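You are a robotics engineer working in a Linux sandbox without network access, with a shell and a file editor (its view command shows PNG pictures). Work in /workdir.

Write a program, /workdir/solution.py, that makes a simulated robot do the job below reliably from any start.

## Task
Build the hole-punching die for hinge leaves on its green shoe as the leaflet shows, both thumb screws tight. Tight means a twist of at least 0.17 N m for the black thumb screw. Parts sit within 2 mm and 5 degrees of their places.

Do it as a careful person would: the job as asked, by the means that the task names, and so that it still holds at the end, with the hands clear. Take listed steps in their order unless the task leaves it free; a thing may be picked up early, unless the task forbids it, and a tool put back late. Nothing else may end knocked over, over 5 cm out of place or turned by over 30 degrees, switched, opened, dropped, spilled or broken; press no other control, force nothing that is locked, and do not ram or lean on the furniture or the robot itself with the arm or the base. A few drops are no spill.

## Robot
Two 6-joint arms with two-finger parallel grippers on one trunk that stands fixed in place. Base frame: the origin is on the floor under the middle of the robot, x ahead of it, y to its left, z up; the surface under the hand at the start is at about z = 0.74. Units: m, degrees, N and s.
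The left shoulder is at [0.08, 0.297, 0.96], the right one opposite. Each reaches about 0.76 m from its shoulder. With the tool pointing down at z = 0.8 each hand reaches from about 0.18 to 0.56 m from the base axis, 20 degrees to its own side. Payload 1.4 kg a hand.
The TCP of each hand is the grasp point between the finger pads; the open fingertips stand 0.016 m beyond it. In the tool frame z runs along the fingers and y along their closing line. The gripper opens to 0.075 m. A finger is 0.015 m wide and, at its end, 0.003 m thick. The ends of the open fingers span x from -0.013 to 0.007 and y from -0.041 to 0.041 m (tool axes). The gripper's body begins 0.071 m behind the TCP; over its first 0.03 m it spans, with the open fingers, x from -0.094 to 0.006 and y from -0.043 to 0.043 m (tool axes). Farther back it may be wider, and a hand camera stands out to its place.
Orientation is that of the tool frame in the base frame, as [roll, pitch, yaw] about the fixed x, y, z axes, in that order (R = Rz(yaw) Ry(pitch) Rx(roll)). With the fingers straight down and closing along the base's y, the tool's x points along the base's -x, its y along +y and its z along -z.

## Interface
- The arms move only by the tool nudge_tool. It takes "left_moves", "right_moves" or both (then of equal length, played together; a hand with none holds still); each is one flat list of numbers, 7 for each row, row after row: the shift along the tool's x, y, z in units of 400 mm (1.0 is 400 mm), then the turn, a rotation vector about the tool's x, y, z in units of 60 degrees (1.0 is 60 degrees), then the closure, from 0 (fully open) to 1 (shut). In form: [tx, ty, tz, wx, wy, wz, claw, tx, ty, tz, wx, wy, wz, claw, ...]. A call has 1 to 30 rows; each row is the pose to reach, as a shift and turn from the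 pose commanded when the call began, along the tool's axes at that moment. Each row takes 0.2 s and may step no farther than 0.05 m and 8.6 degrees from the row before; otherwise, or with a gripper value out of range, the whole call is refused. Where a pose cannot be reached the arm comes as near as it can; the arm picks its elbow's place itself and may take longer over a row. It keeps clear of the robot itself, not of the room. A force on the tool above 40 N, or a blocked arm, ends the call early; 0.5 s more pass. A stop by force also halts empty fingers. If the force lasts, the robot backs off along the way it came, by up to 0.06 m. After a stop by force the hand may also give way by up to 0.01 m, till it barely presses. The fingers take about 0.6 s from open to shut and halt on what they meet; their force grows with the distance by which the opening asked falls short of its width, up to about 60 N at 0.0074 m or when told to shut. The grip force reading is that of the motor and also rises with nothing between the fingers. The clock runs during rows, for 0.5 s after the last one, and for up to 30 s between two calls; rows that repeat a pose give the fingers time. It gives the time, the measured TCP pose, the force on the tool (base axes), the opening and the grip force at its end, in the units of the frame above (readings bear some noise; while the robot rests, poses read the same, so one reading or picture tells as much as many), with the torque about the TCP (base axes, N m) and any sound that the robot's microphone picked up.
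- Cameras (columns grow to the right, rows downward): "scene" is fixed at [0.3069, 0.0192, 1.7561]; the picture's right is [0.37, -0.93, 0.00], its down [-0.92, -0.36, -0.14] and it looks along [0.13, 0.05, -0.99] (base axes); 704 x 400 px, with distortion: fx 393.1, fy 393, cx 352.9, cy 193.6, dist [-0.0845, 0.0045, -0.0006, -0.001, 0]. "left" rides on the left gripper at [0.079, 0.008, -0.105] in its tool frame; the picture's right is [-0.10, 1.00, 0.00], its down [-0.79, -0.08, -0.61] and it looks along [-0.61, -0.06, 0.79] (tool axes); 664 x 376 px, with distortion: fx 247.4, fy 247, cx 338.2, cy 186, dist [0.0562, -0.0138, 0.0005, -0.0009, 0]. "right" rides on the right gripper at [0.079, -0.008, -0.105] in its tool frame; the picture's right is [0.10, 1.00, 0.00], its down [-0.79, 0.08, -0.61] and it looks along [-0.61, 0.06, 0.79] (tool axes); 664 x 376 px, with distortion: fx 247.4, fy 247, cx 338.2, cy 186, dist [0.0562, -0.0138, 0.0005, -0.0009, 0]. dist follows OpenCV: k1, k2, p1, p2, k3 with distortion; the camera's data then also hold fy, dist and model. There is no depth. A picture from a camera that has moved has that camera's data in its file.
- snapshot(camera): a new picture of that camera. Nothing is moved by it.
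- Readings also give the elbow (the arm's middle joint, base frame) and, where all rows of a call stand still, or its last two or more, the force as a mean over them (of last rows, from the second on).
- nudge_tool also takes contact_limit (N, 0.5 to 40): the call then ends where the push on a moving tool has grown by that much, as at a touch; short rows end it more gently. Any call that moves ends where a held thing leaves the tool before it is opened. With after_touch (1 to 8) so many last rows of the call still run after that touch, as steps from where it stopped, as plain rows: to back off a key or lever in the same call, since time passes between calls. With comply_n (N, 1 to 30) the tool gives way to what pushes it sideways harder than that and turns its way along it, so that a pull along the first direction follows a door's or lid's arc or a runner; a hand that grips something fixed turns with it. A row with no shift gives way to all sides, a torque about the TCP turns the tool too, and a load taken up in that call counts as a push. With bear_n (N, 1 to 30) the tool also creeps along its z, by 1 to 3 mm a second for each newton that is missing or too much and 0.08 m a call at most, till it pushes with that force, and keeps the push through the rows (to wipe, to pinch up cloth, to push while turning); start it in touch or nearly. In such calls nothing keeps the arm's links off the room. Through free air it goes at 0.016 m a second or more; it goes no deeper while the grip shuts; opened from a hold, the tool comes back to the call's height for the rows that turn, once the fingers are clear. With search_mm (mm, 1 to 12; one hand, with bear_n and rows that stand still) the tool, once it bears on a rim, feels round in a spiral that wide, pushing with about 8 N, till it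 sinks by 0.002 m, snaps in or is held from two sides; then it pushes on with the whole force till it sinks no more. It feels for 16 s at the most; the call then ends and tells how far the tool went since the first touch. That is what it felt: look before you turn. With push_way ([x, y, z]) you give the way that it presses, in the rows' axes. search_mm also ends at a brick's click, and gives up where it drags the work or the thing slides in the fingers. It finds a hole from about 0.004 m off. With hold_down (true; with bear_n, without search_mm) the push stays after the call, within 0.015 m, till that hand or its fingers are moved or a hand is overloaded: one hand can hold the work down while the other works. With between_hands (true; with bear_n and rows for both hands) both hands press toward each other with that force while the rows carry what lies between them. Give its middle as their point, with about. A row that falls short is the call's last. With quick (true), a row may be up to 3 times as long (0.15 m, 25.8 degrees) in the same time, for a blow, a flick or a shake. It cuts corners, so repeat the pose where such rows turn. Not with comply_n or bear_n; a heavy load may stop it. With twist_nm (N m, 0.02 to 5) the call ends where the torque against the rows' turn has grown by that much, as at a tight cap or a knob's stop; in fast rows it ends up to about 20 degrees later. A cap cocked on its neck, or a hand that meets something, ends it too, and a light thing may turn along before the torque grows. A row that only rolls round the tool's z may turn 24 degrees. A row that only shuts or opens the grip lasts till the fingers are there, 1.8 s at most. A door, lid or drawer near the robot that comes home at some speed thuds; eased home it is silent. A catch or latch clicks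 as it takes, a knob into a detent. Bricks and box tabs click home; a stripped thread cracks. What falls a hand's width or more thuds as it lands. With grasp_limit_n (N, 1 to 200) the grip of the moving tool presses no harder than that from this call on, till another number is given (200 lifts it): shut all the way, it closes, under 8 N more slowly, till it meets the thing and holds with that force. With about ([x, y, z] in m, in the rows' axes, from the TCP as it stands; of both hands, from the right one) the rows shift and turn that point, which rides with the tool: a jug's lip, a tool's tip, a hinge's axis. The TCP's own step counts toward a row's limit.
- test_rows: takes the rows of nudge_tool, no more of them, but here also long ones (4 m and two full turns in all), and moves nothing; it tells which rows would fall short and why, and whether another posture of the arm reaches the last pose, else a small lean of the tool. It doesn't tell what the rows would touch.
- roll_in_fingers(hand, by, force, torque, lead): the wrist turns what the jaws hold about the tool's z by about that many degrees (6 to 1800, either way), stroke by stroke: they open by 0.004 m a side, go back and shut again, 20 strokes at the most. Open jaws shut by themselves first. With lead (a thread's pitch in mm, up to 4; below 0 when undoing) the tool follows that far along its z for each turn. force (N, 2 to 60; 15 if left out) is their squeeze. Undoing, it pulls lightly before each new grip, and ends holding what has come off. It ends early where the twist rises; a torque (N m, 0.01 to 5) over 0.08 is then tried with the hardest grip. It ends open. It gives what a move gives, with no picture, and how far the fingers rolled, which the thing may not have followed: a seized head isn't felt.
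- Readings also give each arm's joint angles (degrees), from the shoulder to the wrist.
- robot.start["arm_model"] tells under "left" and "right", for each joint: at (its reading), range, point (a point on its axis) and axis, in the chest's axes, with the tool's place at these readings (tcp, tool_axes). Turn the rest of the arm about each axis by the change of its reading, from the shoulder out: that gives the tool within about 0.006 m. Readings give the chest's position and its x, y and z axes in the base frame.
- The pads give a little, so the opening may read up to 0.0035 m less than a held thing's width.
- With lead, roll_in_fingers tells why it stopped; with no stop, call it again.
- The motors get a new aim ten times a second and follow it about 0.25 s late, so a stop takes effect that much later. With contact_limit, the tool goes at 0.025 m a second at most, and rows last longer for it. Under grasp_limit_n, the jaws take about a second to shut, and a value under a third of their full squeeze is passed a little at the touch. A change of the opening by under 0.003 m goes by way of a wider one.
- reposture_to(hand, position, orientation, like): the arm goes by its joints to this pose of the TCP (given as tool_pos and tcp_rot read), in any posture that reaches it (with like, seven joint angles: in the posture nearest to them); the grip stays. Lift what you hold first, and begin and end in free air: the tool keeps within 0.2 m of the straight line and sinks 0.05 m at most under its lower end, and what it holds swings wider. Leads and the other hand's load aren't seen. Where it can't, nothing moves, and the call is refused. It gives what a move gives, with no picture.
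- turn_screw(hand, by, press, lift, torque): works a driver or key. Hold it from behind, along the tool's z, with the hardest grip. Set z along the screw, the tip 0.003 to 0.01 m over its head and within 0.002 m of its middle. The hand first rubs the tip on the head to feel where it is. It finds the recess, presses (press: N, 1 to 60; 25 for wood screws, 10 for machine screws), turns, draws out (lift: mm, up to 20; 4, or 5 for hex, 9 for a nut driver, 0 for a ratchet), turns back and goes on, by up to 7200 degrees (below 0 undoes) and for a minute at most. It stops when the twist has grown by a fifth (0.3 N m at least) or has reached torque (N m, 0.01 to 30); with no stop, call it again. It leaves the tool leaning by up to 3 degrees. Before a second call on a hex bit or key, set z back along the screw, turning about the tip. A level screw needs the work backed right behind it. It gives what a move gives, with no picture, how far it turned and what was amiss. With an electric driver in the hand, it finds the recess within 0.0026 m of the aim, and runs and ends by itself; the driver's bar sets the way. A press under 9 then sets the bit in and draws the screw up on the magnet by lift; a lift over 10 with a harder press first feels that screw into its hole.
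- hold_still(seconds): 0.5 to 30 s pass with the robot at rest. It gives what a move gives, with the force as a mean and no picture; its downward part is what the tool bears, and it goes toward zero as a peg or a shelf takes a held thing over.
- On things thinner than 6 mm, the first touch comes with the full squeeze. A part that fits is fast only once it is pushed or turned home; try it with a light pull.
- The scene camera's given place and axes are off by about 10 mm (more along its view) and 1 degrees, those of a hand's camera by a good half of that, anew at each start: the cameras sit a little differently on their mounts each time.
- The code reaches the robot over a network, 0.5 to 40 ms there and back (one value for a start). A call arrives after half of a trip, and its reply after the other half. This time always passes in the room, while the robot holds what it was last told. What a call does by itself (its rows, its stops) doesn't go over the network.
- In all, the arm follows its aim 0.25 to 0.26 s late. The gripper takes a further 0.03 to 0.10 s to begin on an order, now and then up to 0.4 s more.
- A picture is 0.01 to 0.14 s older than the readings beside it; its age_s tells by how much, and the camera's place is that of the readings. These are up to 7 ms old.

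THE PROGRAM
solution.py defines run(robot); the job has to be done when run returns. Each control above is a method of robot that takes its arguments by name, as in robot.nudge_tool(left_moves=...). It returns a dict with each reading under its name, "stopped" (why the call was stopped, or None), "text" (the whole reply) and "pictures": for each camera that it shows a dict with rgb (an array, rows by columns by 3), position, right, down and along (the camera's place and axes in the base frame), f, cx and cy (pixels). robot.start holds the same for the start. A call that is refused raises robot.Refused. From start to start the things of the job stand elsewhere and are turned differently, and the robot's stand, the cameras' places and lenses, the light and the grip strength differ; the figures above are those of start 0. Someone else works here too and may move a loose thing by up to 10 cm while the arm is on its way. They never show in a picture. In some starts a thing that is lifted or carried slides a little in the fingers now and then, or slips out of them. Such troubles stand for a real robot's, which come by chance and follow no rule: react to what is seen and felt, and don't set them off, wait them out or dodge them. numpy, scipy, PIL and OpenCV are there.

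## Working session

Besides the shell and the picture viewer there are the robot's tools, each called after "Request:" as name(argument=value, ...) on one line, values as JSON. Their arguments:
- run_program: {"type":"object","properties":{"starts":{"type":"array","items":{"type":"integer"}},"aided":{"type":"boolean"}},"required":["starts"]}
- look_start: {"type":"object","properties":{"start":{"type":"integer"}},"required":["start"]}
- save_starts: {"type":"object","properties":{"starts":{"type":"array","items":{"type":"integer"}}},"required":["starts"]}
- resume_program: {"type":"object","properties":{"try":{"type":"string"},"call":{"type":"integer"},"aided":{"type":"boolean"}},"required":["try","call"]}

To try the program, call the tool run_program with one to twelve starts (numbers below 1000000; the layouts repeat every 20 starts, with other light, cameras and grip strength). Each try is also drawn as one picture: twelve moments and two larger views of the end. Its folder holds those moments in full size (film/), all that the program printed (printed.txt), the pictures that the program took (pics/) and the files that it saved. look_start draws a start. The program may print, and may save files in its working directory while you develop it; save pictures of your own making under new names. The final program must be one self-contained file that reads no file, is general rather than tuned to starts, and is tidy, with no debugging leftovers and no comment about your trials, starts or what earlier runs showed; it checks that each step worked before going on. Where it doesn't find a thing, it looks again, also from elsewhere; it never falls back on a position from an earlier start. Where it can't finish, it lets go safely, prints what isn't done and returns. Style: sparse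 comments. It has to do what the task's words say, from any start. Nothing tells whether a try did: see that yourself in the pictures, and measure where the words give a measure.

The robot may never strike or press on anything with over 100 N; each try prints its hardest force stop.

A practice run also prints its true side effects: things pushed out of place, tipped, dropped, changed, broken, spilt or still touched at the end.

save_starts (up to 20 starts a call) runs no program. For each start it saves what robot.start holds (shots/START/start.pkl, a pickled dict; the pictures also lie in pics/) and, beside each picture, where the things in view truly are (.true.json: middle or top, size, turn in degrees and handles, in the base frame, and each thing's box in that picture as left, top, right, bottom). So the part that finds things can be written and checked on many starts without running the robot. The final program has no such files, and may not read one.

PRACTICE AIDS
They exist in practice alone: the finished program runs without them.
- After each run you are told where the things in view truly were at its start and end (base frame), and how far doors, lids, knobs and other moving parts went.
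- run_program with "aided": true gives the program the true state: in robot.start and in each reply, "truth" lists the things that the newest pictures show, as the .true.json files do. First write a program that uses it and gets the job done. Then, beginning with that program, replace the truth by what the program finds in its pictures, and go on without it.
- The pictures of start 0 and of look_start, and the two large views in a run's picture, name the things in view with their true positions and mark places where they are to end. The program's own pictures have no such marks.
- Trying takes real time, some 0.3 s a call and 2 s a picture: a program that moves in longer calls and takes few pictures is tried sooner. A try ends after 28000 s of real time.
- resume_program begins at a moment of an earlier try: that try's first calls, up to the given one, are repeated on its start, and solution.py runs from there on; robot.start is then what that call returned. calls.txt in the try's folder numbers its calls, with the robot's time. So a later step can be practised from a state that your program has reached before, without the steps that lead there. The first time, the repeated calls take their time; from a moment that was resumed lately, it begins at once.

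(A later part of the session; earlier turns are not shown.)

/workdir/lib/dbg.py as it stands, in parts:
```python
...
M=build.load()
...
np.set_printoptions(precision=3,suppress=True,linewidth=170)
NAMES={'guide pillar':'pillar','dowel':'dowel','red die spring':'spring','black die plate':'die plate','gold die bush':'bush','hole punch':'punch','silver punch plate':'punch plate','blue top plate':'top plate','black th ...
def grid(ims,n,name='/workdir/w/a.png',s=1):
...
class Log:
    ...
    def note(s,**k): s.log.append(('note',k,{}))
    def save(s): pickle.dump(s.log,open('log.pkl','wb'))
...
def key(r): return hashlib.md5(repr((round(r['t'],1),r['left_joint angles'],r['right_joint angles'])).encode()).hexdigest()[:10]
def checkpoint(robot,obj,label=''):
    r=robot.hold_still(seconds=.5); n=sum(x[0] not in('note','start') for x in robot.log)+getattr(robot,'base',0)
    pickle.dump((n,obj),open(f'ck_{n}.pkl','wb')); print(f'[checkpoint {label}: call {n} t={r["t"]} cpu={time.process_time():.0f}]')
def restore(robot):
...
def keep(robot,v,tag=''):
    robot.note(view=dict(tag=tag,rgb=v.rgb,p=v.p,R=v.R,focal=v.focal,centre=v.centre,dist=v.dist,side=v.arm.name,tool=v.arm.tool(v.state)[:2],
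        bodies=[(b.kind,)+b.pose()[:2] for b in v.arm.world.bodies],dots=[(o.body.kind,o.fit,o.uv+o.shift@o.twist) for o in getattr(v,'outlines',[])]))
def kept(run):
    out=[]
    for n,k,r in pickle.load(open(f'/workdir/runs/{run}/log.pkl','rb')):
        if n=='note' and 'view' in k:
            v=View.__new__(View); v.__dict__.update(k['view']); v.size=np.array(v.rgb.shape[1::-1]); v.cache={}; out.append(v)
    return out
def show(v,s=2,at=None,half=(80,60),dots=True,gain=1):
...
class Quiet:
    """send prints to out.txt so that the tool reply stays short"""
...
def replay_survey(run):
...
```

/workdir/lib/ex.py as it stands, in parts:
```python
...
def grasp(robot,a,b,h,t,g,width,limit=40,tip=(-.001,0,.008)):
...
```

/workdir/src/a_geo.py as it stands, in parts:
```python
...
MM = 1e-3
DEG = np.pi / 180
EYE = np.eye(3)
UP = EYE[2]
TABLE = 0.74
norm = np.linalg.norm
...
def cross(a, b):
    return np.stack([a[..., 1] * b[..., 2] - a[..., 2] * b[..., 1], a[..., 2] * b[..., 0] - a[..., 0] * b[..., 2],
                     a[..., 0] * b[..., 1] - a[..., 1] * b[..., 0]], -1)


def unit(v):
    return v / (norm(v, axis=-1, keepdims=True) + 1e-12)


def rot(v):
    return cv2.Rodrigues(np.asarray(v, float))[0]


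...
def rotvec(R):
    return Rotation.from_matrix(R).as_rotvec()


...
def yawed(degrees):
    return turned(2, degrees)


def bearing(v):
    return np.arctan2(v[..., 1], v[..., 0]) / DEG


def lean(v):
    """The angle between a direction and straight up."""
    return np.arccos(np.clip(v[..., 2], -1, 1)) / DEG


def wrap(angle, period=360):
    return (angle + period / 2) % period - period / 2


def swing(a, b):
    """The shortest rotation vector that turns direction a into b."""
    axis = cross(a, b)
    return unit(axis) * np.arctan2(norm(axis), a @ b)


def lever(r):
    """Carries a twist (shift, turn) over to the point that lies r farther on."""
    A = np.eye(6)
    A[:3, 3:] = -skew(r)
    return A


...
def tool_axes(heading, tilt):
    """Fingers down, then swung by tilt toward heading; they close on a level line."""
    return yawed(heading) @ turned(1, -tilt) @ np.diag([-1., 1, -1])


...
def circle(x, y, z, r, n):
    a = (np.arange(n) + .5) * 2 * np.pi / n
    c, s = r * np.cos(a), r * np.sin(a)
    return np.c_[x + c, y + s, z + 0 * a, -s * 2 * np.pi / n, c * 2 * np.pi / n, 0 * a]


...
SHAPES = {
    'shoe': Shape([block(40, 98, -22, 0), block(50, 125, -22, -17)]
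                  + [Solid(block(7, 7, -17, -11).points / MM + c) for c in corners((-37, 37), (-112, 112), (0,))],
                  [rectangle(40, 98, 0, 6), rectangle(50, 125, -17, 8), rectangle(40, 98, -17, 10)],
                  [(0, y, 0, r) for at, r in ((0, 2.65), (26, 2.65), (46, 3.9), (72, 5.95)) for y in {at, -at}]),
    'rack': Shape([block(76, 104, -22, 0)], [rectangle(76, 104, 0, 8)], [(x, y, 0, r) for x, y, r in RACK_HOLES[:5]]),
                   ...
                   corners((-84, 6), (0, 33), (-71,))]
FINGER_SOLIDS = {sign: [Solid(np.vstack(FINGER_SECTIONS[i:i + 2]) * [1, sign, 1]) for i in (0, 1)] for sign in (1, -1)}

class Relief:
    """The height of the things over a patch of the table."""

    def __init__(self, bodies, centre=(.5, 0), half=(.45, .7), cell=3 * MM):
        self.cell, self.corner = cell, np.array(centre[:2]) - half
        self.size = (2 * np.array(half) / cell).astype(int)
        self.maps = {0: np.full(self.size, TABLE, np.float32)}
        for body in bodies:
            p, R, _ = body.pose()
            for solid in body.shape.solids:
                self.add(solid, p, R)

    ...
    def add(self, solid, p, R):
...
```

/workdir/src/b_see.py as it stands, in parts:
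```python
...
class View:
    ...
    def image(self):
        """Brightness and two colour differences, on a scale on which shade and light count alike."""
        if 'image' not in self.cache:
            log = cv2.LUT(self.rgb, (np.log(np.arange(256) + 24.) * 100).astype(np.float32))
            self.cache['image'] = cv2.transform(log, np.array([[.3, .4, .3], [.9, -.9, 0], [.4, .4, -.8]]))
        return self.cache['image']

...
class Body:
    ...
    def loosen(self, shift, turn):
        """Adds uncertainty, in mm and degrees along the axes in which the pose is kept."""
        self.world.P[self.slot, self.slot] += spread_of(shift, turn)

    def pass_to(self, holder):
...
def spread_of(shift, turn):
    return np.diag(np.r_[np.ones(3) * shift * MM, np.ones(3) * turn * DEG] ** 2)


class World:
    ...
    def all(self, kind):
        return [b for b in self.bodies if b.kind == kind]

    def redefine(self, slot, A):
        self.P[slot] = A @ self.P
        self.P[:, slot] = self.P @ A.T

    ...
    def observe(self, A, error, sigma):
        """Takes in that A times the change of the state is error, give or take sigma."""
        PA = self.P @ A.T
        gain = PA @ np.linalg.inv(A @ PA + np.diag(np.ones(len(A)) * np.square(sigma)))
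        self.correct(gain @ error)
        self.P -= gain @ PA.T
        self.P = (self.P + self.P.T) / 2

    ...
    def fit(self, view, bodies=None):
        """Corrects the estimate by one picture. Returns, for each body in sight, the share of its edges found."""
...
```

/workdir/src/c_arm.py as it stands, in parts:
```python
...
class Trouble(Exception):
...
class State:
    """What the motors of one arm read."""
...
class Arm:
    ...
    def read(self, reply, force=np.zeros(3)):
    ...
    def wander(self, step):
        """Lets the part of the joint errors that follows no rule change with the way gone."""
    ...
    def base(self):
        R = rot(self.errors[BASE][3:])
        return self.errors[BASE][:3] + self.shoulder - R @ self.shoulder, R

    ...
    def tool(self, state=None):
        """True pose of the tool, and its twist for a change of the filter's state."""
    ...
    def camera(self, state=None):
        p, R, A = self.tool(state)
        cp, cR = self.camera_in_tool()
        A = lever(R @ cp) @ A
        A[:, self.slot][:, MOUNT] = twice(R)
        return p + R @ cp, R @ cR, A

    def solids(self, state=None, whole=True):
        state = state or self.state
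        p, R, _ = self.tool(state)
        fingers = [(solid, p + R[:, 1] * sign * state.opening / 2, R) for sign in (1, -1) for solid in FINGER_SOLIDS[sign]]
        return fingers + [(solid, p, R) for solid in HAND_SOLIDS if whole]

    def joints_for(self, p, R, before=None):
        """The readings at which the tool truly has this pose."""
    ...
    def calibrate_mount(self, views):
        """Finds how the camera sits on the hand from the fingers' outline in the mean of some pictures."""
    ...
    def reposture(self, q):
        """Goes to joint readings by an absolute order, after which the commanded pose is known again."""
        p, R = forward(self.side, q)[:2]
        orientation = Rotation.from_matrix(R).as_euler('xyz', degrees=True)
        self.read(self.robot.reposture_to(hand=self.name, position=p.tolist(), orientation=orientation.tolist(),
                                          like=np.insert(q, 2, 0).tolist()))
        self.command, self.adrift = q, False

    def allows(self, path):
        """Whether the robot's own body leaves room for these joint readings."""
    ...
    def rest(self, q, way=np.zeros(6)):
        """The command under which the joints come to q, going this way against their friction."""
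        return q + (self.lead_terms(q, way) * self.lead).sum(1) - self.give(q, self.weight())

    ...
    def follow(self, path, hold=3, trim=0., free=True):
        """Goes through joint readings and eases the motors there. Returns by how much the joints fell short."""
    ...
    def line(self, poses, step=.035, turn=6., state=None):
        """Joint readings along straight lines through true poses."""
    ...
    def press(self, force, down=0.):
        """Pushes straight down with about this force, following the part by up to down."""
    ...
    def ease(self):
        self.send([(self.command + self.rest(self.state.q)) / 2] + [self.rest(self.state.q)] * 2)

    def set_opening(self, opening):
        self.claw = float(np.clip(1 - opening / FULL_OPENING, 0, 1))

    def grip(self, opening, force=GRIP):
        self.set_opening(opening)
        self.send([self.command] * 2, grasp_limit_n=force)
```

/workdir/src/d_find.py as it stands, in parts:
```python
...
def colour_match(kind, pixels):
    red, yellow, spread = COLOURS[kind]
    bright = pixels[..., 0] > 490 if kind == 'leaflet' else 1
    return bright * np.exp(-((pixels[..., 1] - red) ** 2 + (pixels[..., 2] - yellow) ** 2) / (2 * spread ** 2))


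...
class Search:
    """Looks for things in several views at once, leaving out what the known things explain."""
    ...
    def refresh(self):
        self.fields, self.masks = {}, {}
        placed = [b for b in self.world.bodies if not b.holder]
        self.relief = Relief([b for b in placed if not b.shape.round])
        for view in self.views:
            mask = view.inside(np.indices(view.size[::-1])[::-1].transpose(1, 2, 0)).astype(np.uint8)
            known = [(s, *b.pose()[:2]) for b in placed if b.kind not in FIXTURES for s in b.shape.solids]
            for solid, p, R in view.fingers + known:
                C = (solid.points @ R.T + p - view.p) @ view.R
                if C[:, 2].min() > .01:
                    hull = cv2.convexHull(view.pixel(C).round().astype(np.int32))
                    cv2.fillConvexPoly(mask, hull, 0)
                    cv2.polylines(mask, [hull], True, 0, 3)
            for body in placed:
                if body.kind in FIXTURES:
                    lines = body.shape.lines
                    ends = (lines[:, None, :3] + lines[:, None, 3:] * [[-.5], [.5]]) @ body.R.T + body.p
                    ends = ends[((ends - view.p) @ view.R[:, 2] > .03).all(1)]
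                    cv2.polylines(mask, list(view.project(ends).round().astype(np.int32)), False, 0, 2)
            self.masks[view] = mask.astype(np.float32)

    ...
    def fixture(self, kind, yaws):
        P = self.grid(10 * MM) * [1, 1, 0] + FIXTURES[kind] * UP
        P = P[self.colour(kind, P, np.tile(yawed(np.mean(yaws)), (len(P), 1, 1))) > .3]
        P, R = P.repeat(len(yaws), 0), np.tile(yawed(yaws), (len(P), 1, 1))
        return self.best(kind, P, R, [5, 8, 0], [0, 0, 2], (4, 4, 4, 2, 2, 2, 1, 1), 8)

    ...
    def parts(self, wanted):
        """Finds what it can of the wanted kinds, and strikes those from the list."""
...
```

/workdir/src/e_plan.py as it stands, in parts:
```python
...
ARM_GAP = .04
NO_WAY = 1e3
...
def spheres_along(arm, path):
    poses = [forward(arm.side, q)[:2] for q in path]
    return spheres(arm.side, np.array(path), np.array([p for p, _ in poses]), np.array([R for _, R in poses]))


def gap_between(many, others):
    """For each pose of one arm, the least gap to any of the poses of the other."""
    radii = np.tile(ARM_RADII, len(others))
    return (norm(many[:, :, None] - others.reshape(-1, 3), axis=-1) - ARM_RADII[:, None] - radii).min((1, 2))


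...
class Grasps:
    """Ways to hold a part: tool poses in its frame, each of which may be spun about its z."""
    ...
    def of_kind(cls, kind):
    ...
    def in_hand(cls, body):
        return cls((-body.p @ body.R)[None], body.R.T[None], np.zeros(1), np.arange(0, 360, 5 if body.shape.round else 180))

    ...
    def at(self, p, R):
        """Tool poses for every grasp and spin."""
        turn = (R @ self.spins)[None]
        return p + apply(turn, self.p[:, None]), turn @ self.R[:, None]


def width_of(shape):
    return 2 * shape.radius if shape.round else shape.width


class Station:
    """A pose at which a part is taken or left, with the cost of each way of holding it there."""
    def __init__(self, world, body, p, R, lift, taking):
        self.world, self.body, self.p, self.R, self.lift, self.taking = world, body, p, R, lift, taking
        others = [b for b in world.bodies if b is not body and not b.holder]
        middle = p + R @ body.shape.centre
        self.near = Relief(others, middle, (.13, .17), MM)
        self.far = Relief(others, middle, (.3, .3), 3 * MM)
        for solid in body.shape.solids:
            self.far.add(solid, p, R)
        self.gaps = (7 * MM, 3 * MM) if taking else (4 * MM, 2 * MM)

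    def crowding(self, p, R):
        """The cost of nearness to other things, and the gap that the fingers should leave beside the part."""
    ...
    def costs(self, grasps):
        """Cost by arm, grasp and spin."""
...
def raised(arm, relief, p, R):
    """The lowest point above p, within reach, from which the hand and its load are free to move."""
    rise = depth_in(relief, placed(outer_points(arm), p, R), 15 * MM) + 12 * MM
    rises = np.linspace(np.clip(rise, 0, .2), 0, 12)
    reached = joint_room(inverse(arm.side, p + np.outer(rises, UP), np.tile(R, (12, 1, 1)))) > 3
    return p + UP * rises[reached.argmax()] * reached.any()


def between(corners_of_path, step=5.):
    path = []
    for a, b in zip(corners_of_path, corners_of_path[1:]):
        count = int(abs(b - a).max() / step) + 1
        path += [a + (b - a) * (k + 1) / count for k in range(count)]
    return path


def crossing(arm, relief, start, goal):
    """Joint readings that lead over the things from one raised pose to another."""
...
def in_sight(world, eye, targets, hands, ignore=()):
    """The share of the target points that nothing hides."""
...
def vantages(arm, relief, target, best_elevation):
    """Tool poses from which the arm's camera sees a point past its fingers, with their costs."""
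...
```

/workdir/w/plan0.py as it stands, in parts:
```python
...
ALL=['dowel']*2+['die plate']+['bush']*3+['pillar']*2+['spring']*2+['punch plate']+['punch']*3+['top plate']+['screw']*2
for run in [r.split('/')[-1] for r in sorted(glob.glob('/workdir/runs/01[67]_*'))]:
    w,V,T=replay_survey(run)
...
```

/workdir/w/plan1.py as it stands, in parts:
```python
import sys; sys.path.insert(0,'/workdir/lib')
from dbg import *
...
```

```bash
cd /workdir; python - <<'EOF'
import re
def sub(f,a,b,n=1):
    s=open(f).read(); assert s.count(a)>=1,(f,a); open(f,'w').write(s.replace(a,b) if n==0 else s.replace(a,b,n))
sub('src/a_geo.py','''    def __init__(self, bodies, centre=(.5, 0), half=(.45, .7), cell=3 * MM):''','''    def __init__(self, bodies, centre=(.5, 0), half=(.45, .7), cell=3 * MM, floor=TABLE):''')
sub('src/a_geo.py','np.full(self.size, TABLE, np.float32)','np.full(self.size, floor, np.float32)')
sub('src/b_see.py','''        """Adds uncertainty, in mm and degrees along the axes in which the pose is kept."""
        self.world.P[self.slot, self.slot] += spread_of(shift, turn)
''','''        """Adds uncertainty, in mm and degrees: in the room's axes, or in the tool's and about the pads."""
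        A = lever(self.p - PADS) if self.holder else np.eye(6)
        self.world.P[self.slot, self.slot] += A @ spread_of(shift, turn) @ A.T

    def tie(self, base, point, shift, turn):
        """Takes in that the body sits square on a point of another, within so many mm and degrees."""
        (p, R, A), (bp, bR, bA) = self.pose(), base.pose()
        error = np.r_[bp + bR @ point - p, swing(R[:, 2], bR[:, 2]) if self.shape.round else rotvec(bR @ R.T)]
        self.world.observe(A - lever(p - bp) @ bA, error, np.sqrt(np.diag(spread_of(shift, turn))))

    def rest_on(self, height):
        """Takes in that the body stands upright at this height."""
        p, R, A = self.pose()
        self.world.observe(A[2:5], np.r_[height - p[2], swing(R[:, 2], UP)[:2]], [.3 * MM, .3 * DEG, .3 * DEG])

    def centre_in_hand(self):
        """Takes in that the closing fingers have squared the body between them."""
        self.loosen([.5, 3, .4], [8, 1, 8])
        axes = self.R.T[2:] if self.shape.round else self.R.T[1:]
        r = axes.T @ axes @ (PADS - self.p)
        A = np.zeros((len(axes) + 1, len(self.world.P)))
        A[0, self.slot], A[1:, self.slot] = lever(r)[1], np.c_[0 * axes, cross(axes, EYE[1])]
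        self.world.observe(A, -np.r_[(self.p + r)[1], axes[:, 1]], [.15 * MM] + [.3 * DEG] * len(axes))
''')
sub('src/a_geo.py','''FINGER_SOLIDS =''','''PADS = np.array([0, 0, 10 * MM])
FINGER_SOLIDS =''')
sub('src/b_see.py','''    def redefine(self, slot, A):''','''    def lying(self, but=None):
        """The bodies that no hand holds."""
        return [b for b in self.bodies if not b.holder and b is not but]

    def redefine(self, slot, A):''')
sub('src/d_find.py',"placed = [b for b in self.world.bodies if not b.holder]","placed = self.world.lying()")
sub('src/e_plan.py',"others = [b for b in world.bodies if b is not body and not b.holder]","others = world.lying(but=body)")
EOF
cat > src/f_job.py <<'EOF'


# ---------------------------------------------------------------- the job

# Kind, its places along the shoe (mm), the height of its foot at home (mm), and the kind that guides it there.
STEPS = [('dowel', (46, -46), -19, 'shoe'), ('die plate', (0,), 0, 'dowel'), ('bush', (0, 26, -26), 0, 'die plate'),
         ('pillar', (72, -72), -19, 'shoe'), ('spring', (72, -72), 0, 'pillar'), ('punch plate', (0,), 46, 'pillar'),
         ('punch', (0, 26, -26), 23, 'punch plate'), ('top plate', (0,), 56, 'pillar'), ('screw', (46, -46), 56, 'top plate')]
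# Poses of the left hand (point, heading, tilt); the right hand's are their mirror images.
PARK = ((.27, .40, .98), 10, 0)
SURVEY = [((.27, .37, .95), 5, -12), ((.46, .38, .93), 0, 0), ((.41, .20, .95), 40, 0), ((.45, .12, .93), -20, 0),
          ((.36, .22, .95), -60, 0), ((.30, .10, .95), -20, -12)]
SEEN = .25
HOP = 12


def mirrored(arm, pose):
    point, heading, tilt = pose
    return np.array(point) * [1, arm.side, 1], tool_axes(heading * arm.side, tilt)


class Place:
    """Where a part can rest: on a point of a base, to which it sinks from the top of its guides."""

    def __init__(self, base, point, turn=EYE, guides=(), final=False):
        self.base, self.point, self.turn, self.guides, self.final = base, np.array(point), turn, guides, final

    def home(self):
        return self.base.point(*self.point), self.base.R @ self.turn

    def tops(self):
        p = self.home()[0]
        return np.array([g.point(z=g.shape.height) if g.shape.round else g.point(*self.point[:2], g.shape.height)
                         for g in self.guides] or [p])

    def entry(self):
        tops = self.tops()
        if len(tops) == 2:
            return np.r_[tops[:, :2].mean(0), tops[:, 2].max()], yawed(wrap(bearing(tops[0] - tops[1]) - 90, 180))
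        return tops[0], self.home()[1]

    def station(self, body):
        p, R = self.home()
        return Station(body.world, body, p, R, self.entry()[0][2] - p[2] + .012, False)


class Hunt:
    """Guesses at how far a hole lies from where it is seen (shift and yaw). Each miss rules some of them out."""

    def __init__(self, random, span):
        self.span = span
        self.guesses = random.normal(size=(300, 3)) * [.7 * MM, .7 * MM, .4 * DEG * (span > 0)]
        self.weights = np.ones(300)
        self.aim = np.zeros(3)

    def chance(self, offset):
        d = abs(offset[..., None, :] - self.guesses)
        return np.exp(-(np.hypot(d[..., 0] + self.span * d[..., 2], d[..., 1]) / (.9 * MM)) ** 3)

    def missed(self, offset):
        self.weights *= 1 - .8 * self.chance(offset)
        self.aim = self.guesses[(self.chance(self.guesses) @ self.weights).argmax()]


def carrying(body, p, R, like):
    """The tool pose near the orientation like that brings the held body to a pose."""
    if body.shape.round:
        turn = rot(swing(like @ body.R[:, 2], R[:, 2])) @ like
    else:
        turn = R @ yawed(180 * ((like @ body.R)[:, 1] @ R[:, 1] < 0)) @ body.R.T
    return p - turn @ body.p, turn


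class Job:
    def __init__(self, robot):
        self.robot, self.world = robot, World()
        self.arms = [Arm(robot, self.world, name) for name in ('left', 'right')]
        self.grasps = {kind: Grasps.of_kind(kind) for kind, *_ in STEPS}
        self.shoe = None

    def other(self, arm):
        return self.arms[arm is self.arms[0]]

    # Going about

    def relief(self):
        return Relief(self.world.lying(), floor=TABLE + .04)

    def regain(self, arm):
        """Lifts an arm whose commanded pose is not known, and gives it a known one."""
        if arm.adrift:
            p, R, _ = arm.tool()
            top = raised(arm, self.relief(), p, R)
            if top[2] > p[2] + .005:
                arm.follow(arm.line([(top, R)], .015), 0)
            arm.reposture(arm.rest(arm.state.q))

    def route(self, arm, p, R):
        relief, (p0, R0, _) = self.relief(), arm.tool()
        start, goal = (raised(arm, relief, p0, R0), R0), (raised(arm, relief, p, R), R)
        return (arm.line([start], .02) + crossing(arm, relief, start, goal)
                + arm.line([(p, R)], .02, state=arm.joints_for(*goal)))

    def gap(self, arm, path):
        other = self.other(arm)
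        return gap_between(spheres_along(arm, path), spheres_along(other, [other.state.q])).min()

    def travel(self, arm, p, R, onward=()):
        """Takes a hand over the things to a pose, with the other arm out of its way there and onward."""
        self.regain(arm)
        path = self.route(arm, p, R)
        if self.gap(arm, path + list(onward)) < ARM_GAP:
            self.park(self.other(arm))
        arm.follow(path, 2)

    def park(self, arm):
        self.regain(arm)
        arm.follow(self.route(arm, *mirrored(arm, PARK)), 0)

    def lower(self, arm, p, R):
        """Brings a hand straight down to a pose, anew while it ends too far off."""
        trim = np.zeros(6)
        for _ in range(3):
            over = (p + 9 * MM * UP, R)
            path = arm.line([over], .015) + arm.line([(p, R)], 3.1 * MM, state=arm.joints_for(*over))
            trim = trim + .5 * arm.follow(path, 2, trim, not trim.any())
            miss = arm.tool()[0] - p
            dev('print', '   lower', miss / MM)  # DEV
            if norm(miss[:2]) < 2 * MM and -2 * MM < miss[2] < 1.2 * MM:
                return

    # Seeing

    def look(self, arm):
        view = arm.look()
        view.shares = self.world.fit(view)
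        dev('view', view)  # DEV
        return view

    def survey(self):
        views = []
        for arm in self.arms:
            arm.reposture(arm.joints_for(*mirrored(arm, PARK)).q)
        for arm in self.arms:
            own = []
            for pose in SURVEY:
                arm.follow(between([arm.state.q, arm.joints_for(*mirrored(arm, pose)).q], 6.5), 2)
                own.append(arm.look())
            arm.follow(between([arm.state.q, arm.joints_for(*mirrored(arm, PARK)).q], 6.5), 0)
            arm.calibrate_mount(own)
            views += own
        views.sort(key=lambda view: -colour_match('shoe', view.image[:int(view.gripper_row):4, ::4]).sum())
        self.shoe = self.add_fixture('shoe', views[:1], np.arange(-30, 31, 6), [25, 25, .01], [.01, .01, 3])
        self.refit(views)
        yaw = bearing(self.shoe.R[:, 0])
        for kind, yaws in (('rack', [yaw]), ('tray', [yaw]), ('leaflet', np.arange(-28, 29, 4))):
            self.add_fixture(kind, views, yaws, [2, 2, .3], .3)
        self.refit(views)
        Search(self.world, views).parts([kind for kind, places, *_ in STEPS for _ in places])
        self.refit(views)
        for body in self.world.bodies:
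            self.settle(body)

    def add_fixture(self, kind, views, yaws, shift, turn):
        found = Search(self.world, views).fixture(kind, yaws)
        if not found:
            raise Trouble(f'the {kind} is not to be seen')
        return self.world.add(kind, *found[0][2:], shift, turn)

    def refit(self, views):
        for view in views:
            view.arm.wander(np.full(6, 10.))
            view.shares = self.world.fit(view)
            dev('view', view)  # DEV
        for arm in self.arms:
            arm.wander(np.full(6, 10.))

    def settle(self, body):
        """Takes in that a round part which is about upright stands on what is under it."""
        if body.shape.round and lean(body.R[:, 2]) < 10:
            floor = Relief([b for b in self.world.lying() if not b.shape.round], body.p, (.02, .02), MM).height(body.p)
            if abs(body.p[2] - floor) < 4 * MM:
                body.rest_on(floor)

    def watch(self, worker, targets, path):
        """Brings the other hand to where its camera sees the work from the side. Tells whether there is such a place."""
        arm, target = self.other(worker), targets.mean(0)
        self.regain(arm)
        p, R, eyes, cost, centres = vantages(arm, self.relief(), target, 30)
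        own, now = worker.camera()[0] - target, arm.camera()
        across = lambda eye: 3 * (unit(eye - target) @ unit(own)) ** 2
        hands = worker.solids(State(path[-1], worker.state.lag, worker.state.opening, np.zeros(3)))
        sight = lambda eye: in_sight(self.world, eye, targets, hands, [worker.held])
        C = (target - now[0]) @ now[1]
        if (norm(C) < .27 and abs(C[0]) < .8 * C[2] and -.6 < C[1] / C[2] < 0 and across(now[0]) < 1.3
                and self.gap(worker, path) > ARM_GAP and sight(now[0]) > .6):
            return True
        cost = cost + across(eyes) + NO_WAY * (gap_between(centres, spheres_along(worker, path)) < ARM_GAP + .01)
        best = [k for k in np.argsort(cost)[:30] if cost[k] < NO_WAY]
        for k in sorted(best, key=lambda k: cost[k] + 6 * (1 - sight(eyes[k])))[:6]:
            try:
                route = self.route(arm, p[k], R[k])
            except Trouble:
                continue
            if self.gap(arm, route) > ARM_GAP and arm.allows(route[-1:]):
                arm.follow(route, 2)
                return True
        return False

    # Taking

    def take(self, body, arm, grasp):
        """Picks up a part with the tool at the given pose in the part's frame."""
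        pose = lambda: (body.point(*grasp[0]), body.R @ grasp[1])
        p, R = pose()
        gap = Station(self.world, body, body.p, body.R, 0, True).crowding(p[None], R[None])[1][0]
        arm.set_opening(width_of(body.shape) + 2 * gap)
        self.travel(arm, raised(arm, self.relief(), p, R), R, [arm.joints_for(p, R).q])
        body.loosen([1.5, 1.5, .1], [.1, .1, 1])
        share = self.look(arm).shares.get(body, 0)
        dev('print', '   seen', share)  # DEV
        if share < SEEN:
            self.lose(body)
        self.lower(arm, *pose())
        self.look(arm)
        arm.grip(0)
        dev('print', '   grip', arm.state.opening / MM)  # DEV
        if not -4 * MM < arm.state.opening - width_of(body.shape) < 2 * MM:
            arm.grip(width_of(body.shape) + 2 * gap)
            raise Trouble(f'the fingers missed the {body.kind}')
        body.pass_to(arm)
        arm.held = body
        body.centre_in_hand()

    def lose(self, body):
        self.world.bodies.remove(body)
        raise Trouble(f'the {body.kind} is not where it was')

    # Putting

    def sight_load(self, arm, watched, shift, turn):
        arm.held.loosen([shift, .1, shift], [.2, turn, .2])
        views = [self.look(a) for a in [arm, self.other(arm)][:1 + watched]]
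        dev('print', '   load', [round(v.shares.get(arm.held, -1), 2) for v in views], arm.held)  # DEV
        return max(view.shares.get(arm.held, 0) for view in views)

    def put(self, arm, place, like):
        body = arm.held
        top, turn = place.entry()
        hover = carrying(body, top + 9 * MM * UP, turn, like)
        onward = [arm.joints_for(*pose).q for pose in (hover, carrying(body, *place.home(), like))]
        self.travel(arm, *hover, onward)
        ring = circle(0, 0, 0, .008, 6)[:, :3] + 2 * MM * UP
        watched = self.watch(arm, (place.tops()[:, None] + ring).reshape(-1, 3), onward[::-1])
        self.sight_load(arm, watched, 2, 4)
        self.enter(arm, place, like, watched)
        self.push_home(arm, place, like, watched)
        self.let_go(arm)
        body.loosen(.7, 1)
        views = [self.look(a) for a in [arm, self.other(arm)][:1 + watched]]
        dev('print', '   left at', (body.p - place.home()[0]) / MM, lean(body.R[:, 2]), [round(v.shares.get(body, -1), 2) for v in views])  # DEV
        if body.R[:, 1] @ place.home()[1][:, 1] < 0:
            body.R = body.R @ yawed(180)
        body.tie(place.base, place.point, .3, .7)
        body.seat = place

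    def enter(self, arm, place, like, watched):
        """Lowers the held part onto its guides again and again till it goes in."""
        body, tops = arm.held, place.tops()
        hunt, trim = Hunt(self.world.random, norm(tops[0] - tops[-1]) / 2), np.zeros(3)
        for attempt in range(16):
            top, turn = place.entry()
            aim = hunt.aim + trim
            p, R = carrying(body, top + aim * [1, 1, 0], rot(aim * UP) @ turn, like)
            over = (p + 8 * MM * UP, R)
            arm.follow(arm.line([over], .005) + arm.line([(p - MM * UP, R)], 3.1 * MM, state=arm.joints_for(*over)), 1, free=False)
            landed = self.offset(body, place)
            dev('print', '   landed', landed / [MM, MM, DEG], (body.point()[2] - top[2]) / MM, 'aim', hunt.aim / [MM, MM, DEG])  # DEV
            trim += .5 * (hunt.aim - landed)
            arm.press(5 if body.shape.round else 3)
            dev('print', '   pressed', self.offset(body, place) / [MM, MM, DEG], (body.point()[2] - top[2]) / MM, arm.felt)  # DEV
            if body.point()[2] < top[2] - 3.5 * MM:
                return
            self.sight_load(arm, watched, .4, 1)
            dev('print', '   seen', self.offset(body, place) / [MM, MM, DEG], (body.point()[2] - top[2]) / MM)  # DEV
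            hunt.missed(self.offset(body, place))
        raise Trouble(f'the {body.kind} does not go in')

    def offset(self, body, place):
        (p, R, _), (top, turn) = body.pose(), place.entry()
        return np.r_[(p - top)[:2], wrap(bearing(R[:, 0]) - bearing(turn[:, 0]), 180) * DEG * (not body.shape.round)]

    def push_home(self, arm, place, like, watched):
        body = arm.held
        for force in (2, 6):
            arm.press(force, max(body.point()[2] - place.home()[0][2], 0))
            dev('print', '   pushed', (body.point() - place.home()[0]) / MM, arm.felt)  # DEV
        arm.ease()
        self.sight_load(arm, watched, .4, 1)
        dev('print', '   eased', (body.point() - place.home()[0]) / MM, lean(body.pose()[1][:, 2]), arm.felt)  # DEV

    def let_go(self, arm):
        body, (p, R, _) = arm.held, arm.tool()
        gap = Station(self.world, body, *body.pose()[:2], 0, False).crowding(p[None], R[None])[1][0]
        body.pass_to(None)
        arm.held = None
        arm.grip(width_of(body.shape) + 2 * gap)
        arm.follow(arm.line([(raised(arm, self.relief(), p, R), R)], .012), 2)

    # Planning

    def fetch(self, kind, seat):
        """Takes up the part of a kind that is easiest to bring to the seat."""
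        grasps, options = self.grasps[kind], []
        for body in self.world.all(kind):
            if not body.seat:
                onward = seat.station(body).costs(grasps).min(2) + grasps.cost
                cost = Station(self.world, body, body.p, body.R, .03, True).costs(grasps) + onward[..., None]
                options.append((cost.min(), body, np.unravel_index(cost.argmin(), cost.shape)))
        if not options:
            raise Trouble(f'no {kind} is to be seen')
        cost, body, (a, i, j) = min(options, key=lambda option: option[0])
        if cost >= NO_WAY:
            raise Trouble(f'no way to take the {kind}')
        dev('print', 'TAKE', kind, body.p, 'arm', a, 'cost', cost)  # DEV
        self.take(body, self.arms[a], (grasps.spins[j] @ grasps.p[i], grasps.spins[j] @ grasps.R[i]))

    def deliver(self, arm, seat):
        grasps = Grasps.in_hand(arm.held)
        cost = seat.station(arm.held).costs(grasps)[self.arms.index(arm), 0]
        dev('print', ' PUT cost', cost.min(), arm.held)  # DEV
        if cost.min() >= NO_WAY:
            raise Trouble(f'no way to seat the {arm.held.kind}')
        self.put(arm, seat, grasps.at(*seat.home())[1][0, cost.argmin()])

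    def seat_for(self, kind, y, height, guide):
        guides = self.world.all(guide)
        if SHAPES[kind].round and SHAPES[guide].round:
            guides = [g for g in guides if g.seat.point[1] == y * MM]
        return Place(self.shoe, np.array([0, y, height]) * MM, guides=guides, final=True)

    def fill(self, kind, seat):
        for _ in range(3):
            try:
                if not any(arm.held for arm in self.arms):
                    self.fetch(kind, seat)
                self.deliver(next(arm for arm in self.arms if arm.held), seat)
                return
            except Trouble as trouble:
                dev('print', 'TROUBLE', trouble)  # DEV
                last = trouble
        raise last

    def build(self):
        if not self.shoe:
            self.survey()
            dev('checkpoint', self, 'survey')  # DEV
        for kind, places, height, guide in STEPS:
            for y in places:
                if not any(b.seat and b.seat.point[1] == y * MM for b in self.world.all(kind)):
                    self.fill(kind, self.seat_for(kind, y, height, guide))
                    dev('checkpoint', self, f'{kind} {y}')  # DEV
EOF
cat >> lib/dbg.py <<'EOF'

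STATE={'robot':None,'last':''}
def fmt(x):
    if isinstance(x,Body):
        return inhand(x) if x.holder else '%s %s lean %.1f'%(x.kind,x.p.round(4),lean(x.R[:,2]))
    if isinstance(x,np.ndarray): return np.array2string(x,precision=3 if abs(x).max()<1 and abs(x).max()>.3 and len(x)==3 and x[2]>.7 else 1,floatmode='fixed',sign=' ')
    if isinstance(x,(float,np.floating)): return '%.2f'%x
    if isinstance(x,list): return '['+' '.join(map(fmt,x))+']'
    return str(x)
def inhand(b):
    P=b.world.P[b.slot,b.slot]; return 'foot %s axis %s sd %s'%((b.p*1000).round(1),np.degrees(np.arctan2(-b.R[:2,2],-b.R[2,2])).round(1),np.sqrt(np.diag(P))[:3].round(4)*1000)
def now(robot): return next(r['t'] for n,k,r in robot.log[::-1] if 't' in r)
def dev(what,*a):
    robot=STATE['robot']
    if robot is None: return
    if what=='print':
        STATE['last']=' '.join(map(fmt,a)); print('%4.0f'%now(robot),STATE['last'])
    elif what=='view':
        v=a[0]; keep(robot,v,'%d %s t%.0f'%(sum(n=='note' and 'view' in k for n,k,r in robot.log),v.arm.name[0],now(robot)))
    elif what=='checkpoint': checkpoint(robot,*a); robot.save()
    else: robot.note(**{what:a})
M.dev=dev
def slim(r): return {k:v for k,v in r.items() if k!='pictures'}
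Log.save=lambda s: pickle.dump([(n,k,slim(r)) for n,k,r in s.log],open('log.pkl','wb'))
def dev_run(robot,after=None):
    robot=Log(robot); STATE['robot']=robot
    with Quiet():
        try:
            job=restore(robot) or Job(robot)
            (after or Job.build)(job)
        except Exception: traceback.print_exc(file=sys.stdout)
        print('END t=%.0f cpu=%.0f'%(now(robot),time.process_time()))
    robot.save()
import sys
EOF
cat > solution.py <<'EOF'
import sys; sys.path.insert(0,'/workdir/lib')
from dbg import *
def run(robot): dev_run(robot)
EOF
cat > w/off.py <<'EOF'
# offline smoke test of the survey on a logged run
import sys; sys.path.insert(0,'/workdir/lib')
from dbg import *
import glob
for run in [r.split('/')[-1] for r in sorted(glob.glob('/workdir/runs/01[67]_*'))][int(sys.argv[1])::2]:
    w,V,T=replay_survey(run); t0=time.process_time()
    pil=min([t['centre'] for t in T if t['name']=='guide pillar'],key=lambda c:c[1]); sh=np.array([pil[0]-.03,pil[1]-.295,.762])
    job=Job.__new__(Job); job.world=w; job.arms=w.arms
    for a in w.arms: a.calibrate_mount(V[a.name])
    views=V['left']+V['right']
    views.sort(key=lambda view: -colour_match('shoe', view.image[:int(view.gripper_row):4, ::4]).sum())
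    shoe=job.add_fixture('shoe', views[:1], np.arange(-30, 31, 6), [25, 25, .01], [.01, .01, 3]); p0=shoe.p-sh; y0=bearing(shoe.R[:,0])
    job.refit(views)
    print(run,(p0*1000).round(),round(y0,1),((shoe.p-sh)*1000).round(1),round(bearing(shoe.R[:,0]),2),''.join(v.arm.name[0] for v in views),np.array([v.shares.get(shoe,0) for v in views]).round(2),'%.1fs'%(time.process_time()-t0),flush=True)
EOF
python w/off.py 0 > w/p1.txt & python w/off.py 1 > w/p2.txt; wait; cat w/p1.txt w/p2.txt
```

```text
016_start1 [8. 1. 0.] 0.9 [-11.3  -7.2  -0. ] -0.89 lllrlrllrrrr [0.79 0.8  0.76 0.67 0.74 0.8  0.73 0.65 0.75 0.69 0.7  0.73] 1.0s
016_start17 [-1. -5.  0.] -0.8 [-3.3  4.3 -0. ] 0.75 lllrrlrlrrrl [0.55 0.59 0.58 0.69 0.84 0.55 0.75 0.54 0.81 0.66 0.7  0.47] 1.0s
017_start20 [15.  3.  0.] -3.5 [-6.7 -1.3 -0. ] -0.11 rllrlrlrlrrl [0.85 0.83 0.76 0.77 0.81 0.82 0.81 0.78 0.75 0.81 0.73 0.77] 1.0s
017_start23 [3. 5. 0.] 0.5 [-6.7 -0.2 -0. ] 0.07 rrrrlrllrlll [0.76 0.77 0.78 0.71 0.65 0.78 0.69 0.77 0.76 0.16 0.72 0.75] 1.1s
017_start29 [-8. -3.  0.] 0.4 [2.6 3.1 0. ] 0.22 lrlrlrllrrrl [0.81 0.86 0.77 0.73 0.83 0.84 0.77 0.76 0.83 0.74 0.71 0.75] 1.0s
017_start33 [1. 1. 0.] -0.7 [ 4.5 -2.4  0. ] -0.71 rlrllrrllrrl [0.71 0.52 0.75 0.62 0.66 0.69 0.6  0.46 0.64 0.71 0.8  0.56] 1.1s
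017_start38 [ 0. -9.  0.] -0.2 [-0.3  9.6  0. ] 1.57 rlrrrrrlllll [0.75 0.58 0.86 0.75 0.78 0.67 0.74 0.69 0.45 0.71 0.71 0.6 ] 1.1s
016_start12 [21. -2.  0.] -2.4 [-16.1  -3.4   0. ] -0.22 rrrrrlrlllll [0.85 0.79 0.78 0.74 0.78 0.64 0.74 0.72 0.6  0.74 0.   0.  ] 0.9s
016_start7 [-2.  3.  0.] 4.7 [ 3.6  1.7 -0. ] -0.59 lrlrlrrlrlrl [0.56 0.64 0.67 0.73 0.62 0.78 0.68 0.67 0.69 0.63 0.68 0.66] 1.1s
017_start22 [33.  9.  0.] 6.6 [-7.9  8.3 -0. ] 0.61 lrrlrlrllrrl [0.77 0.76 0.71 0.69 0.78 0.73 0.69 0.74 0.71 0.75 0.65 0.75] 1.0s
017_start25 [ -2. -16.   0.] -4.3 [ 1.6 -1.1 -0. ] -0.01 rrlrrrrlllll [0.61 0.76 0.59 0.65 0.61 0.67 0.73 0.79 0.78 0.62 0.8  0.75] 0.9s
017_start31 [14.  6.  0.] 1.0 [-14.7  -2.9   0. ] -0.71 rrrrrlrlllll [0.76 0.72 0.76 0.76 0.78 0.72 0.73 0.83 0.82 0.88 0.78 0.75] 1.1s
017_start36 [  3. -10.   0.] 2.1 [-5.2 -5.4 -0. ] -0.93 rrrlrrrlllll [0.64 0.56 0.63 0.64 0.58 0.62 0.72 0.81 0.76 0.77 0.72 0.62] 1.1s
017_start39 [8. 2. 0.] -4.0 [-12.8  -4.    0. ] -0.04 lllrllrlrrrr [0.76 0.76 0.81 0.7  0.8  0.79 0.8  0.78 0.81 0.74 0.62 0.8 ] 1.1s
```

```bash
cd /workdir; sed -i "s/'%.1fs'%(time.process_time()-t0)/np.sqrt(np.diag(w.P)[shoe.slot])[[0,1,5]]*[1000,1000,57.3]/; s/np.array(\[v.shares.get(shoe,0) for v in views\]).round(2),//" w/off.py; python w/off.py 0
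```

```text
016_start1 [8. 1. 0.] 0.9 [-11.3  -7.2  -0. ] -0.89 lllrlrllrrrr [2.375 3.606 0.378]
016_start17 [-1. -5.  0.] -0.8 [-3.3  4.3 -0. ] 0.75 lllrrlrlrrrl [2.395 3.639 0.373]
017_start20 [15.  3.  0.] -3.5 [-6.7 -1.3 -0. ] -0.11 rllrlrlrlrrl [2.298 3.549 0.367]
017_start23 [3. 5. 0.] 0.5 [-6.7 -0.2 -0. ] 0.07 rrrrlrllrlll [2.448 3.627 0.378]
017_start29 [-8. -3.  0.] 0.4 [2.6 3.1 0. ] 0.22 lrlrlrllrrrl [2.315 3.636 0.373]
017_start33 [1. 1. 0.] -0.7 [ 4.5 -2.4  0. ] -0.71 rlrllrrllrrl [2.278 3.145 0.373]
017_start38 [ 0. -9.  0.] -0.2 [-0.3  9.6  0. ] 1.57 rlrrrrrlllll [2.265 3.092 0.369]
```

Request:
run_program(starts=[0])

```text
start 0: the program ran to its end; ended at 216 s after 118 calls; force stops 0; side effects: die bush is still touched; picture: runs/018_start0/film.png
truly, at the start (base frame, m): guide pillar middle [0.535, 0.38, 0.794], turned -90.0 degrees; dowel middle [0.535, 0.27, 0.766], turned -90.0 degrees; red die spring middle [0.327, 0.079, 0.763], turned 47.0 degrees; guide pillar middle [0.535, 0.32, 0.794], turned -90.0 degrees; dowel middle [0.535, 0.225, 0.766], turned -90.0 degrees; red die spring middle [0.594, 0.181, 0.763], turned 21.0 degrees; black die plate middle [0.416, -0.271, 0.763], turned -92.0 degrees; gold die bush middle [0.325, 0.253, 0.749], turned 68.0 degrees; hole punch middle [0.37, 0.261, 0.76], turned 102.0 degrees; gold die bush middle [0.606, 0.023, 0.749], turned 16.0 degrees; hole punch middle [0.449, 0.025, 0.76], turned -137.0 degrees; gold die bush middle [0.666, 0.104, 0.749], turned -34.0 degrees; hole punch middle [0.375, 0.056, 0.76], turned 165.0 degrees; silver punch plate middle [0.485, -0.247, 0.763], turned -86.0 degrees; blue top plate middle [0.57, -0.114, 0.754], turned -99.0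 degrees; black thumb screw middle [0.338, 0.311, 0.759], turned 18.0 degrees
truly, at the end (base frame, m): guide pillar middle [0.535, 0.38, 0.794], turned -90.0 degrees; dowel middle [0.517, -0.027, 0.766], turned -107.0 degrees; red die spring middle [0.327, 0.079, 0.763], turned 47.0 degrees; guide pillar middle [0.535, 0.32, 0.794], turned -90.0 degrees; dowel middle [0.505, 0.071, 0.763], turned -34.0 degrees; red die spring middle [0.594, 0.181, 0.763], turned 21.0 degrees; black die plate middle [0.506, 0.025, 0.771], turned -90.0 degrees; gold die bush middle [0.325, 0.253, 0.75], turned 67.0 degrees; hole punch middle [0.37, 0.261, 0.76], turned 102.0 degrees; gold die bush middle [0.606, 0.023, 0.749], turned 16.0 degrees; hole punch middle [0.449, 0.025, 0.76], turned -137.0 degrees; gold die bush middle [0.666, 0.104, 0.749], turned -34.0 degrees; hole punch middle [0.375, 0.056, 0.76], turned 165.0 degrees; silver punch plate middle [0.485, -0.247, 0.763], turned -86.0 degrees; blue top plate middle [0.57, -0.114, 0.754], turned -99.0 degrees; black thumb screw middle [0.338, 0.311, 0.759], turned 18.0 degrees
```

```bash
cd /workdir; cat runs/018_start0/out.txt | cut -c1-190
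```

```text
[checkpoint survey: call 29 t=64.4 cpu=23]
  64 TAKE dowel [ 0.531  0.223  0.747] arm 0 cost 1.05
  70    seen 0.56
  72    lower [-0.1 -0.4  2.3]
  74    lower [-0.7 -0.1 -0.6]
  76    grip 6.90
  76  PUT cost 0.04 foot [ 7.1  0.  38. ] axis [7.3 0. ] sd [1.2 0.2 0.8]
  88    load [0.51 0.35] foot [ 6.1 -0.1 37.8] axis [1.7 0.1] sd [0.2 0.2 0.3]
  88 TROUBLE a pose is out of reach
  88  PUT cost 0.47 foot [ 6.1 -0.1 37.8] axis [1.7 0.1] sd [0.2 0.2 0.3]
 107    load [0.71 0.31] foot [ 6.1 -0.1 37.5] axis [ 2.  -0.2] sd [0.3 0.2 0.5]
 109    landed [-1.8  2.2  0.0] -5.37 aim [ 0.0  0.0  0.0]
 111    pressed [-2.9  2.5  0.0] -13.96 [-0.2 -0.5  2.2]
 113    pushed [-2.5  1.9  2.9] [-2.1  1.2  4.5]
 114    pushed [-2.9  1.8 -1.2] [ 4.6 -0.9 10.4]
 115    load [-1 0.25] foot [ 5.7 -0.1 37.6] axis [ 1.7 -0.1] sd [0.6 0.2 0.6]
 115    eased [ 0.9  0.5  3.3] 0.36 [-5.2  1.4  0.3]
 119    left at [ 0.7  0.2  1.5] 1.05 [0.59 0.55]
[checkpoint dowel 46: call 60 t=120.3 cpu=28]
 120 TAKE dowel [ 0.531  0.268  0.743] arm 0 cost 2.81
 125    seen 0.48
 127    lower [-3.3 -0.8  1.6]
 129    lower [-4.1  0.9 -0.8]
 131    lower [-1.1  0.0 -1.0]
 133    grip 6.70
 133  PUT cost 0.50 foot [11.6  0.  39.2] axis [22.1  0. ] sd [1.  0.2 0.7]
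 152    load [0.46 0.40] foot [13.5  0.  38.9] axis [24.2  0.1] sd [0.3 0.2 0.3]
 154    landed [-4.8  1.4 -0.0] -4.98 aim [ 0.0  0.0  0.0]
 155    pressed [-3.2  0.2 -0.0] -5.42 [-2.6  1.5  5.3]
 158    pushed [-4.6  1.2 11.5] [-2.3  1.4 10.3]
 160    pushed [-2.6 -0.6 13.0] [ 0.6 -0.5 15.1]
 161    load [0.61 0.36] foot [13.5  0.  38.9] axis [24.1  0.1] sd [0.4 0.2 0.3]
 161    eased [-4.8  1.9 13.0] 1.02 [-1.6  0.9 -1.1]
 164    left at [-4.6  2.1 13.0] 1.11 [0.21 0.06]
[checkpoint dowel -46: call 86 t=165.2 cpu=31]
 165 TAKE die plate [ 0.410 -0.271  0.758] arm 1 cost 7.81
 169    seen 0.78
 171    lower [-0.8 -1.3  0.2]
 173    grip 39.70
 173  PUT cost 1.00 foot [ 5.9 -0.  18. ] axis [22.4 -0. ] sd [0.5 0.2 0.5]
 188    load [0.70 0.77] foot [ 5.8  0.1 18. ] axis [22.5  0.1] sd [0.1 0.1 0.2]
 190    landed [-0.0  1.3  0.1] -1.04 aim [ 0.0  0.0  0.0]
 192    pressed [ 0.4  1.0  0.0] -2.23 [-0.6 -0.6  0.2]
 192    load [0.73 0.78] foot [ 5.8  0.1 18. ] axis [22.4  0. ] sd [0.1 0.1 0.2]
 192    seen [ 1.1  0.2  0.0] -1.31
 194    landed [ 1.3  0.1  0.0] -2.37 aim [-0.2 -0.1  0.1]
 196    pressed [ 0.7  0.3  0.0] -5.22 [ 0.4  0.3  1.5]
 198    pushed [  1.7   0.6  12.8] [ 2.7  0.9  7.9]
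 200    pushed [ 1.2  0.3  3.0] [ 1.7  0.9  7.3]
 201    load [0.24 0.38] foot [ 6.6  0.1 17.1] axis [25.5  0.3] sd [0.2 0.1 0.2]
 201    eased [ 0.8 -1.2  3.8] 2.42 [-2.2 -0.7 -0.4]
 204    left at [ 0.8 -0.7  4.0] 4.26 [0.71 0.75]
[checkpoint die plate 0: call 113 t=205.7 cpu=34]
 206 TAKE bush [ 0.319  0.253  0.740] arm 0 cost 8.44
 212    seen 0.84
 214    lower [-0.3 -0.0 -0.0]
 216    grip 12.60
 216  PUT cost 1000.00 foot [ 6.7  0.  29.2] axis [14.6 -0. ] sd [0.7 0.2 0.5]
 216 TROUBLE no way to seat the bush
 216  PUT cost 1000.00 foot [ 6.7  0.  29.2] axis [14.6 -0. ] sd [0.7 0.2 0.5]
 216 TROUBLE no way to seat the bush
 216  PUT cost 1000.00 foot [ 6.7  0.  29.2] axis [14.6 -0. ] sd [0.7 0.2 0.5]
 216 TROUBLE no way to seat the bush
Traceback (most recent call last):
  File "/workdir/lib/dbg.py", line 131, in dev_run
    (after or Job.build)(job)
    ~~~~~~~~~~~~~~~~~~~~^^^^^
  File "/workdir/src/f_job.py", line 361, in build
    self.fill(kind, self.seat_for(kind, y, height, guide))
    ~~~~~~~~~^^^^^^^^^^^^^^^^^^^^^^^^^^^^^^^^^^^^^^^^^^^^^
  File "/workdir/src/f_job.py", line 352, in fill
    raise last
  File "/workdir/src/f_job.py", line 347, in fill
    self.deliver(next(arm for arm in self.arms if arm.held), seat)
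    ~~~~~~~~~~~~^^^^^^^^^^^^^^^^^^^^^^^^^^^^^^^^^^^^^^^^^^^^^^^^^^
  File "/workdir/src/f_job.py", line 333, in deliver
    raise Trouble(f'no way to seat the {arm.held.kind}')
main.Trouble: no way to seat the bush
END t=216 cpu=37
```

```bash
cd /workdir; cat > w/v.py <<'EOF'
# python w/v.py RUN list | RUN i,j,k [y z | kind] [half] [scale]
import sys; sys.path.insert(0,'/workdir/lib')
from dbg import *
V=kept(sys.argv[1])
if sys.argv[2]=='list': print([v.tag for v in V]); sys.exit()
idx=[]
for s in sys.argv[2].split(','):
    if s[0]=='t':
        a,b=map(float,s[1:].split('-')); idx+=[i for i,v in enumerate(V) if a<=float(v.tag.split('t')[-1])<=b]
    else: idx.append(int(s))
opt=dict(a.split('=') for a in sys.argv[3:]); half=int(opt.get('h',60)); s=int(opt.get('s',3)); ims=[]
for i in idx:
    v=V[i]; shoe=[b for b in v.bodies if b[0]=='shoe'][0]
    if 'y' in opt: at=shoe[1]+shoe[2]@[0,float(opt['y'])*MM,float(opt.get('z',10))*MM]
    elif 'at' in opt: at=np.array(eval(opt['at']))
    elif 'tcp' in opt: at=v.tool[0]+v.tool[1]@[0,0,float(opt['tcp'])*MM]
    else: at=None
    ims.append(show(v,s if at is not None else int(opt.get('s',1)),at,(half,int(opt.get('hv',half))),opt.get('d','1')=='1',float(opt.get('g',1))))
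grid(ims,int(opt.get('n',4 if at is not None else 2)))
EOF
python w/v.py 018_start0 t150-165 y=-46 z=15 n=3
```

```text
(no output)
```

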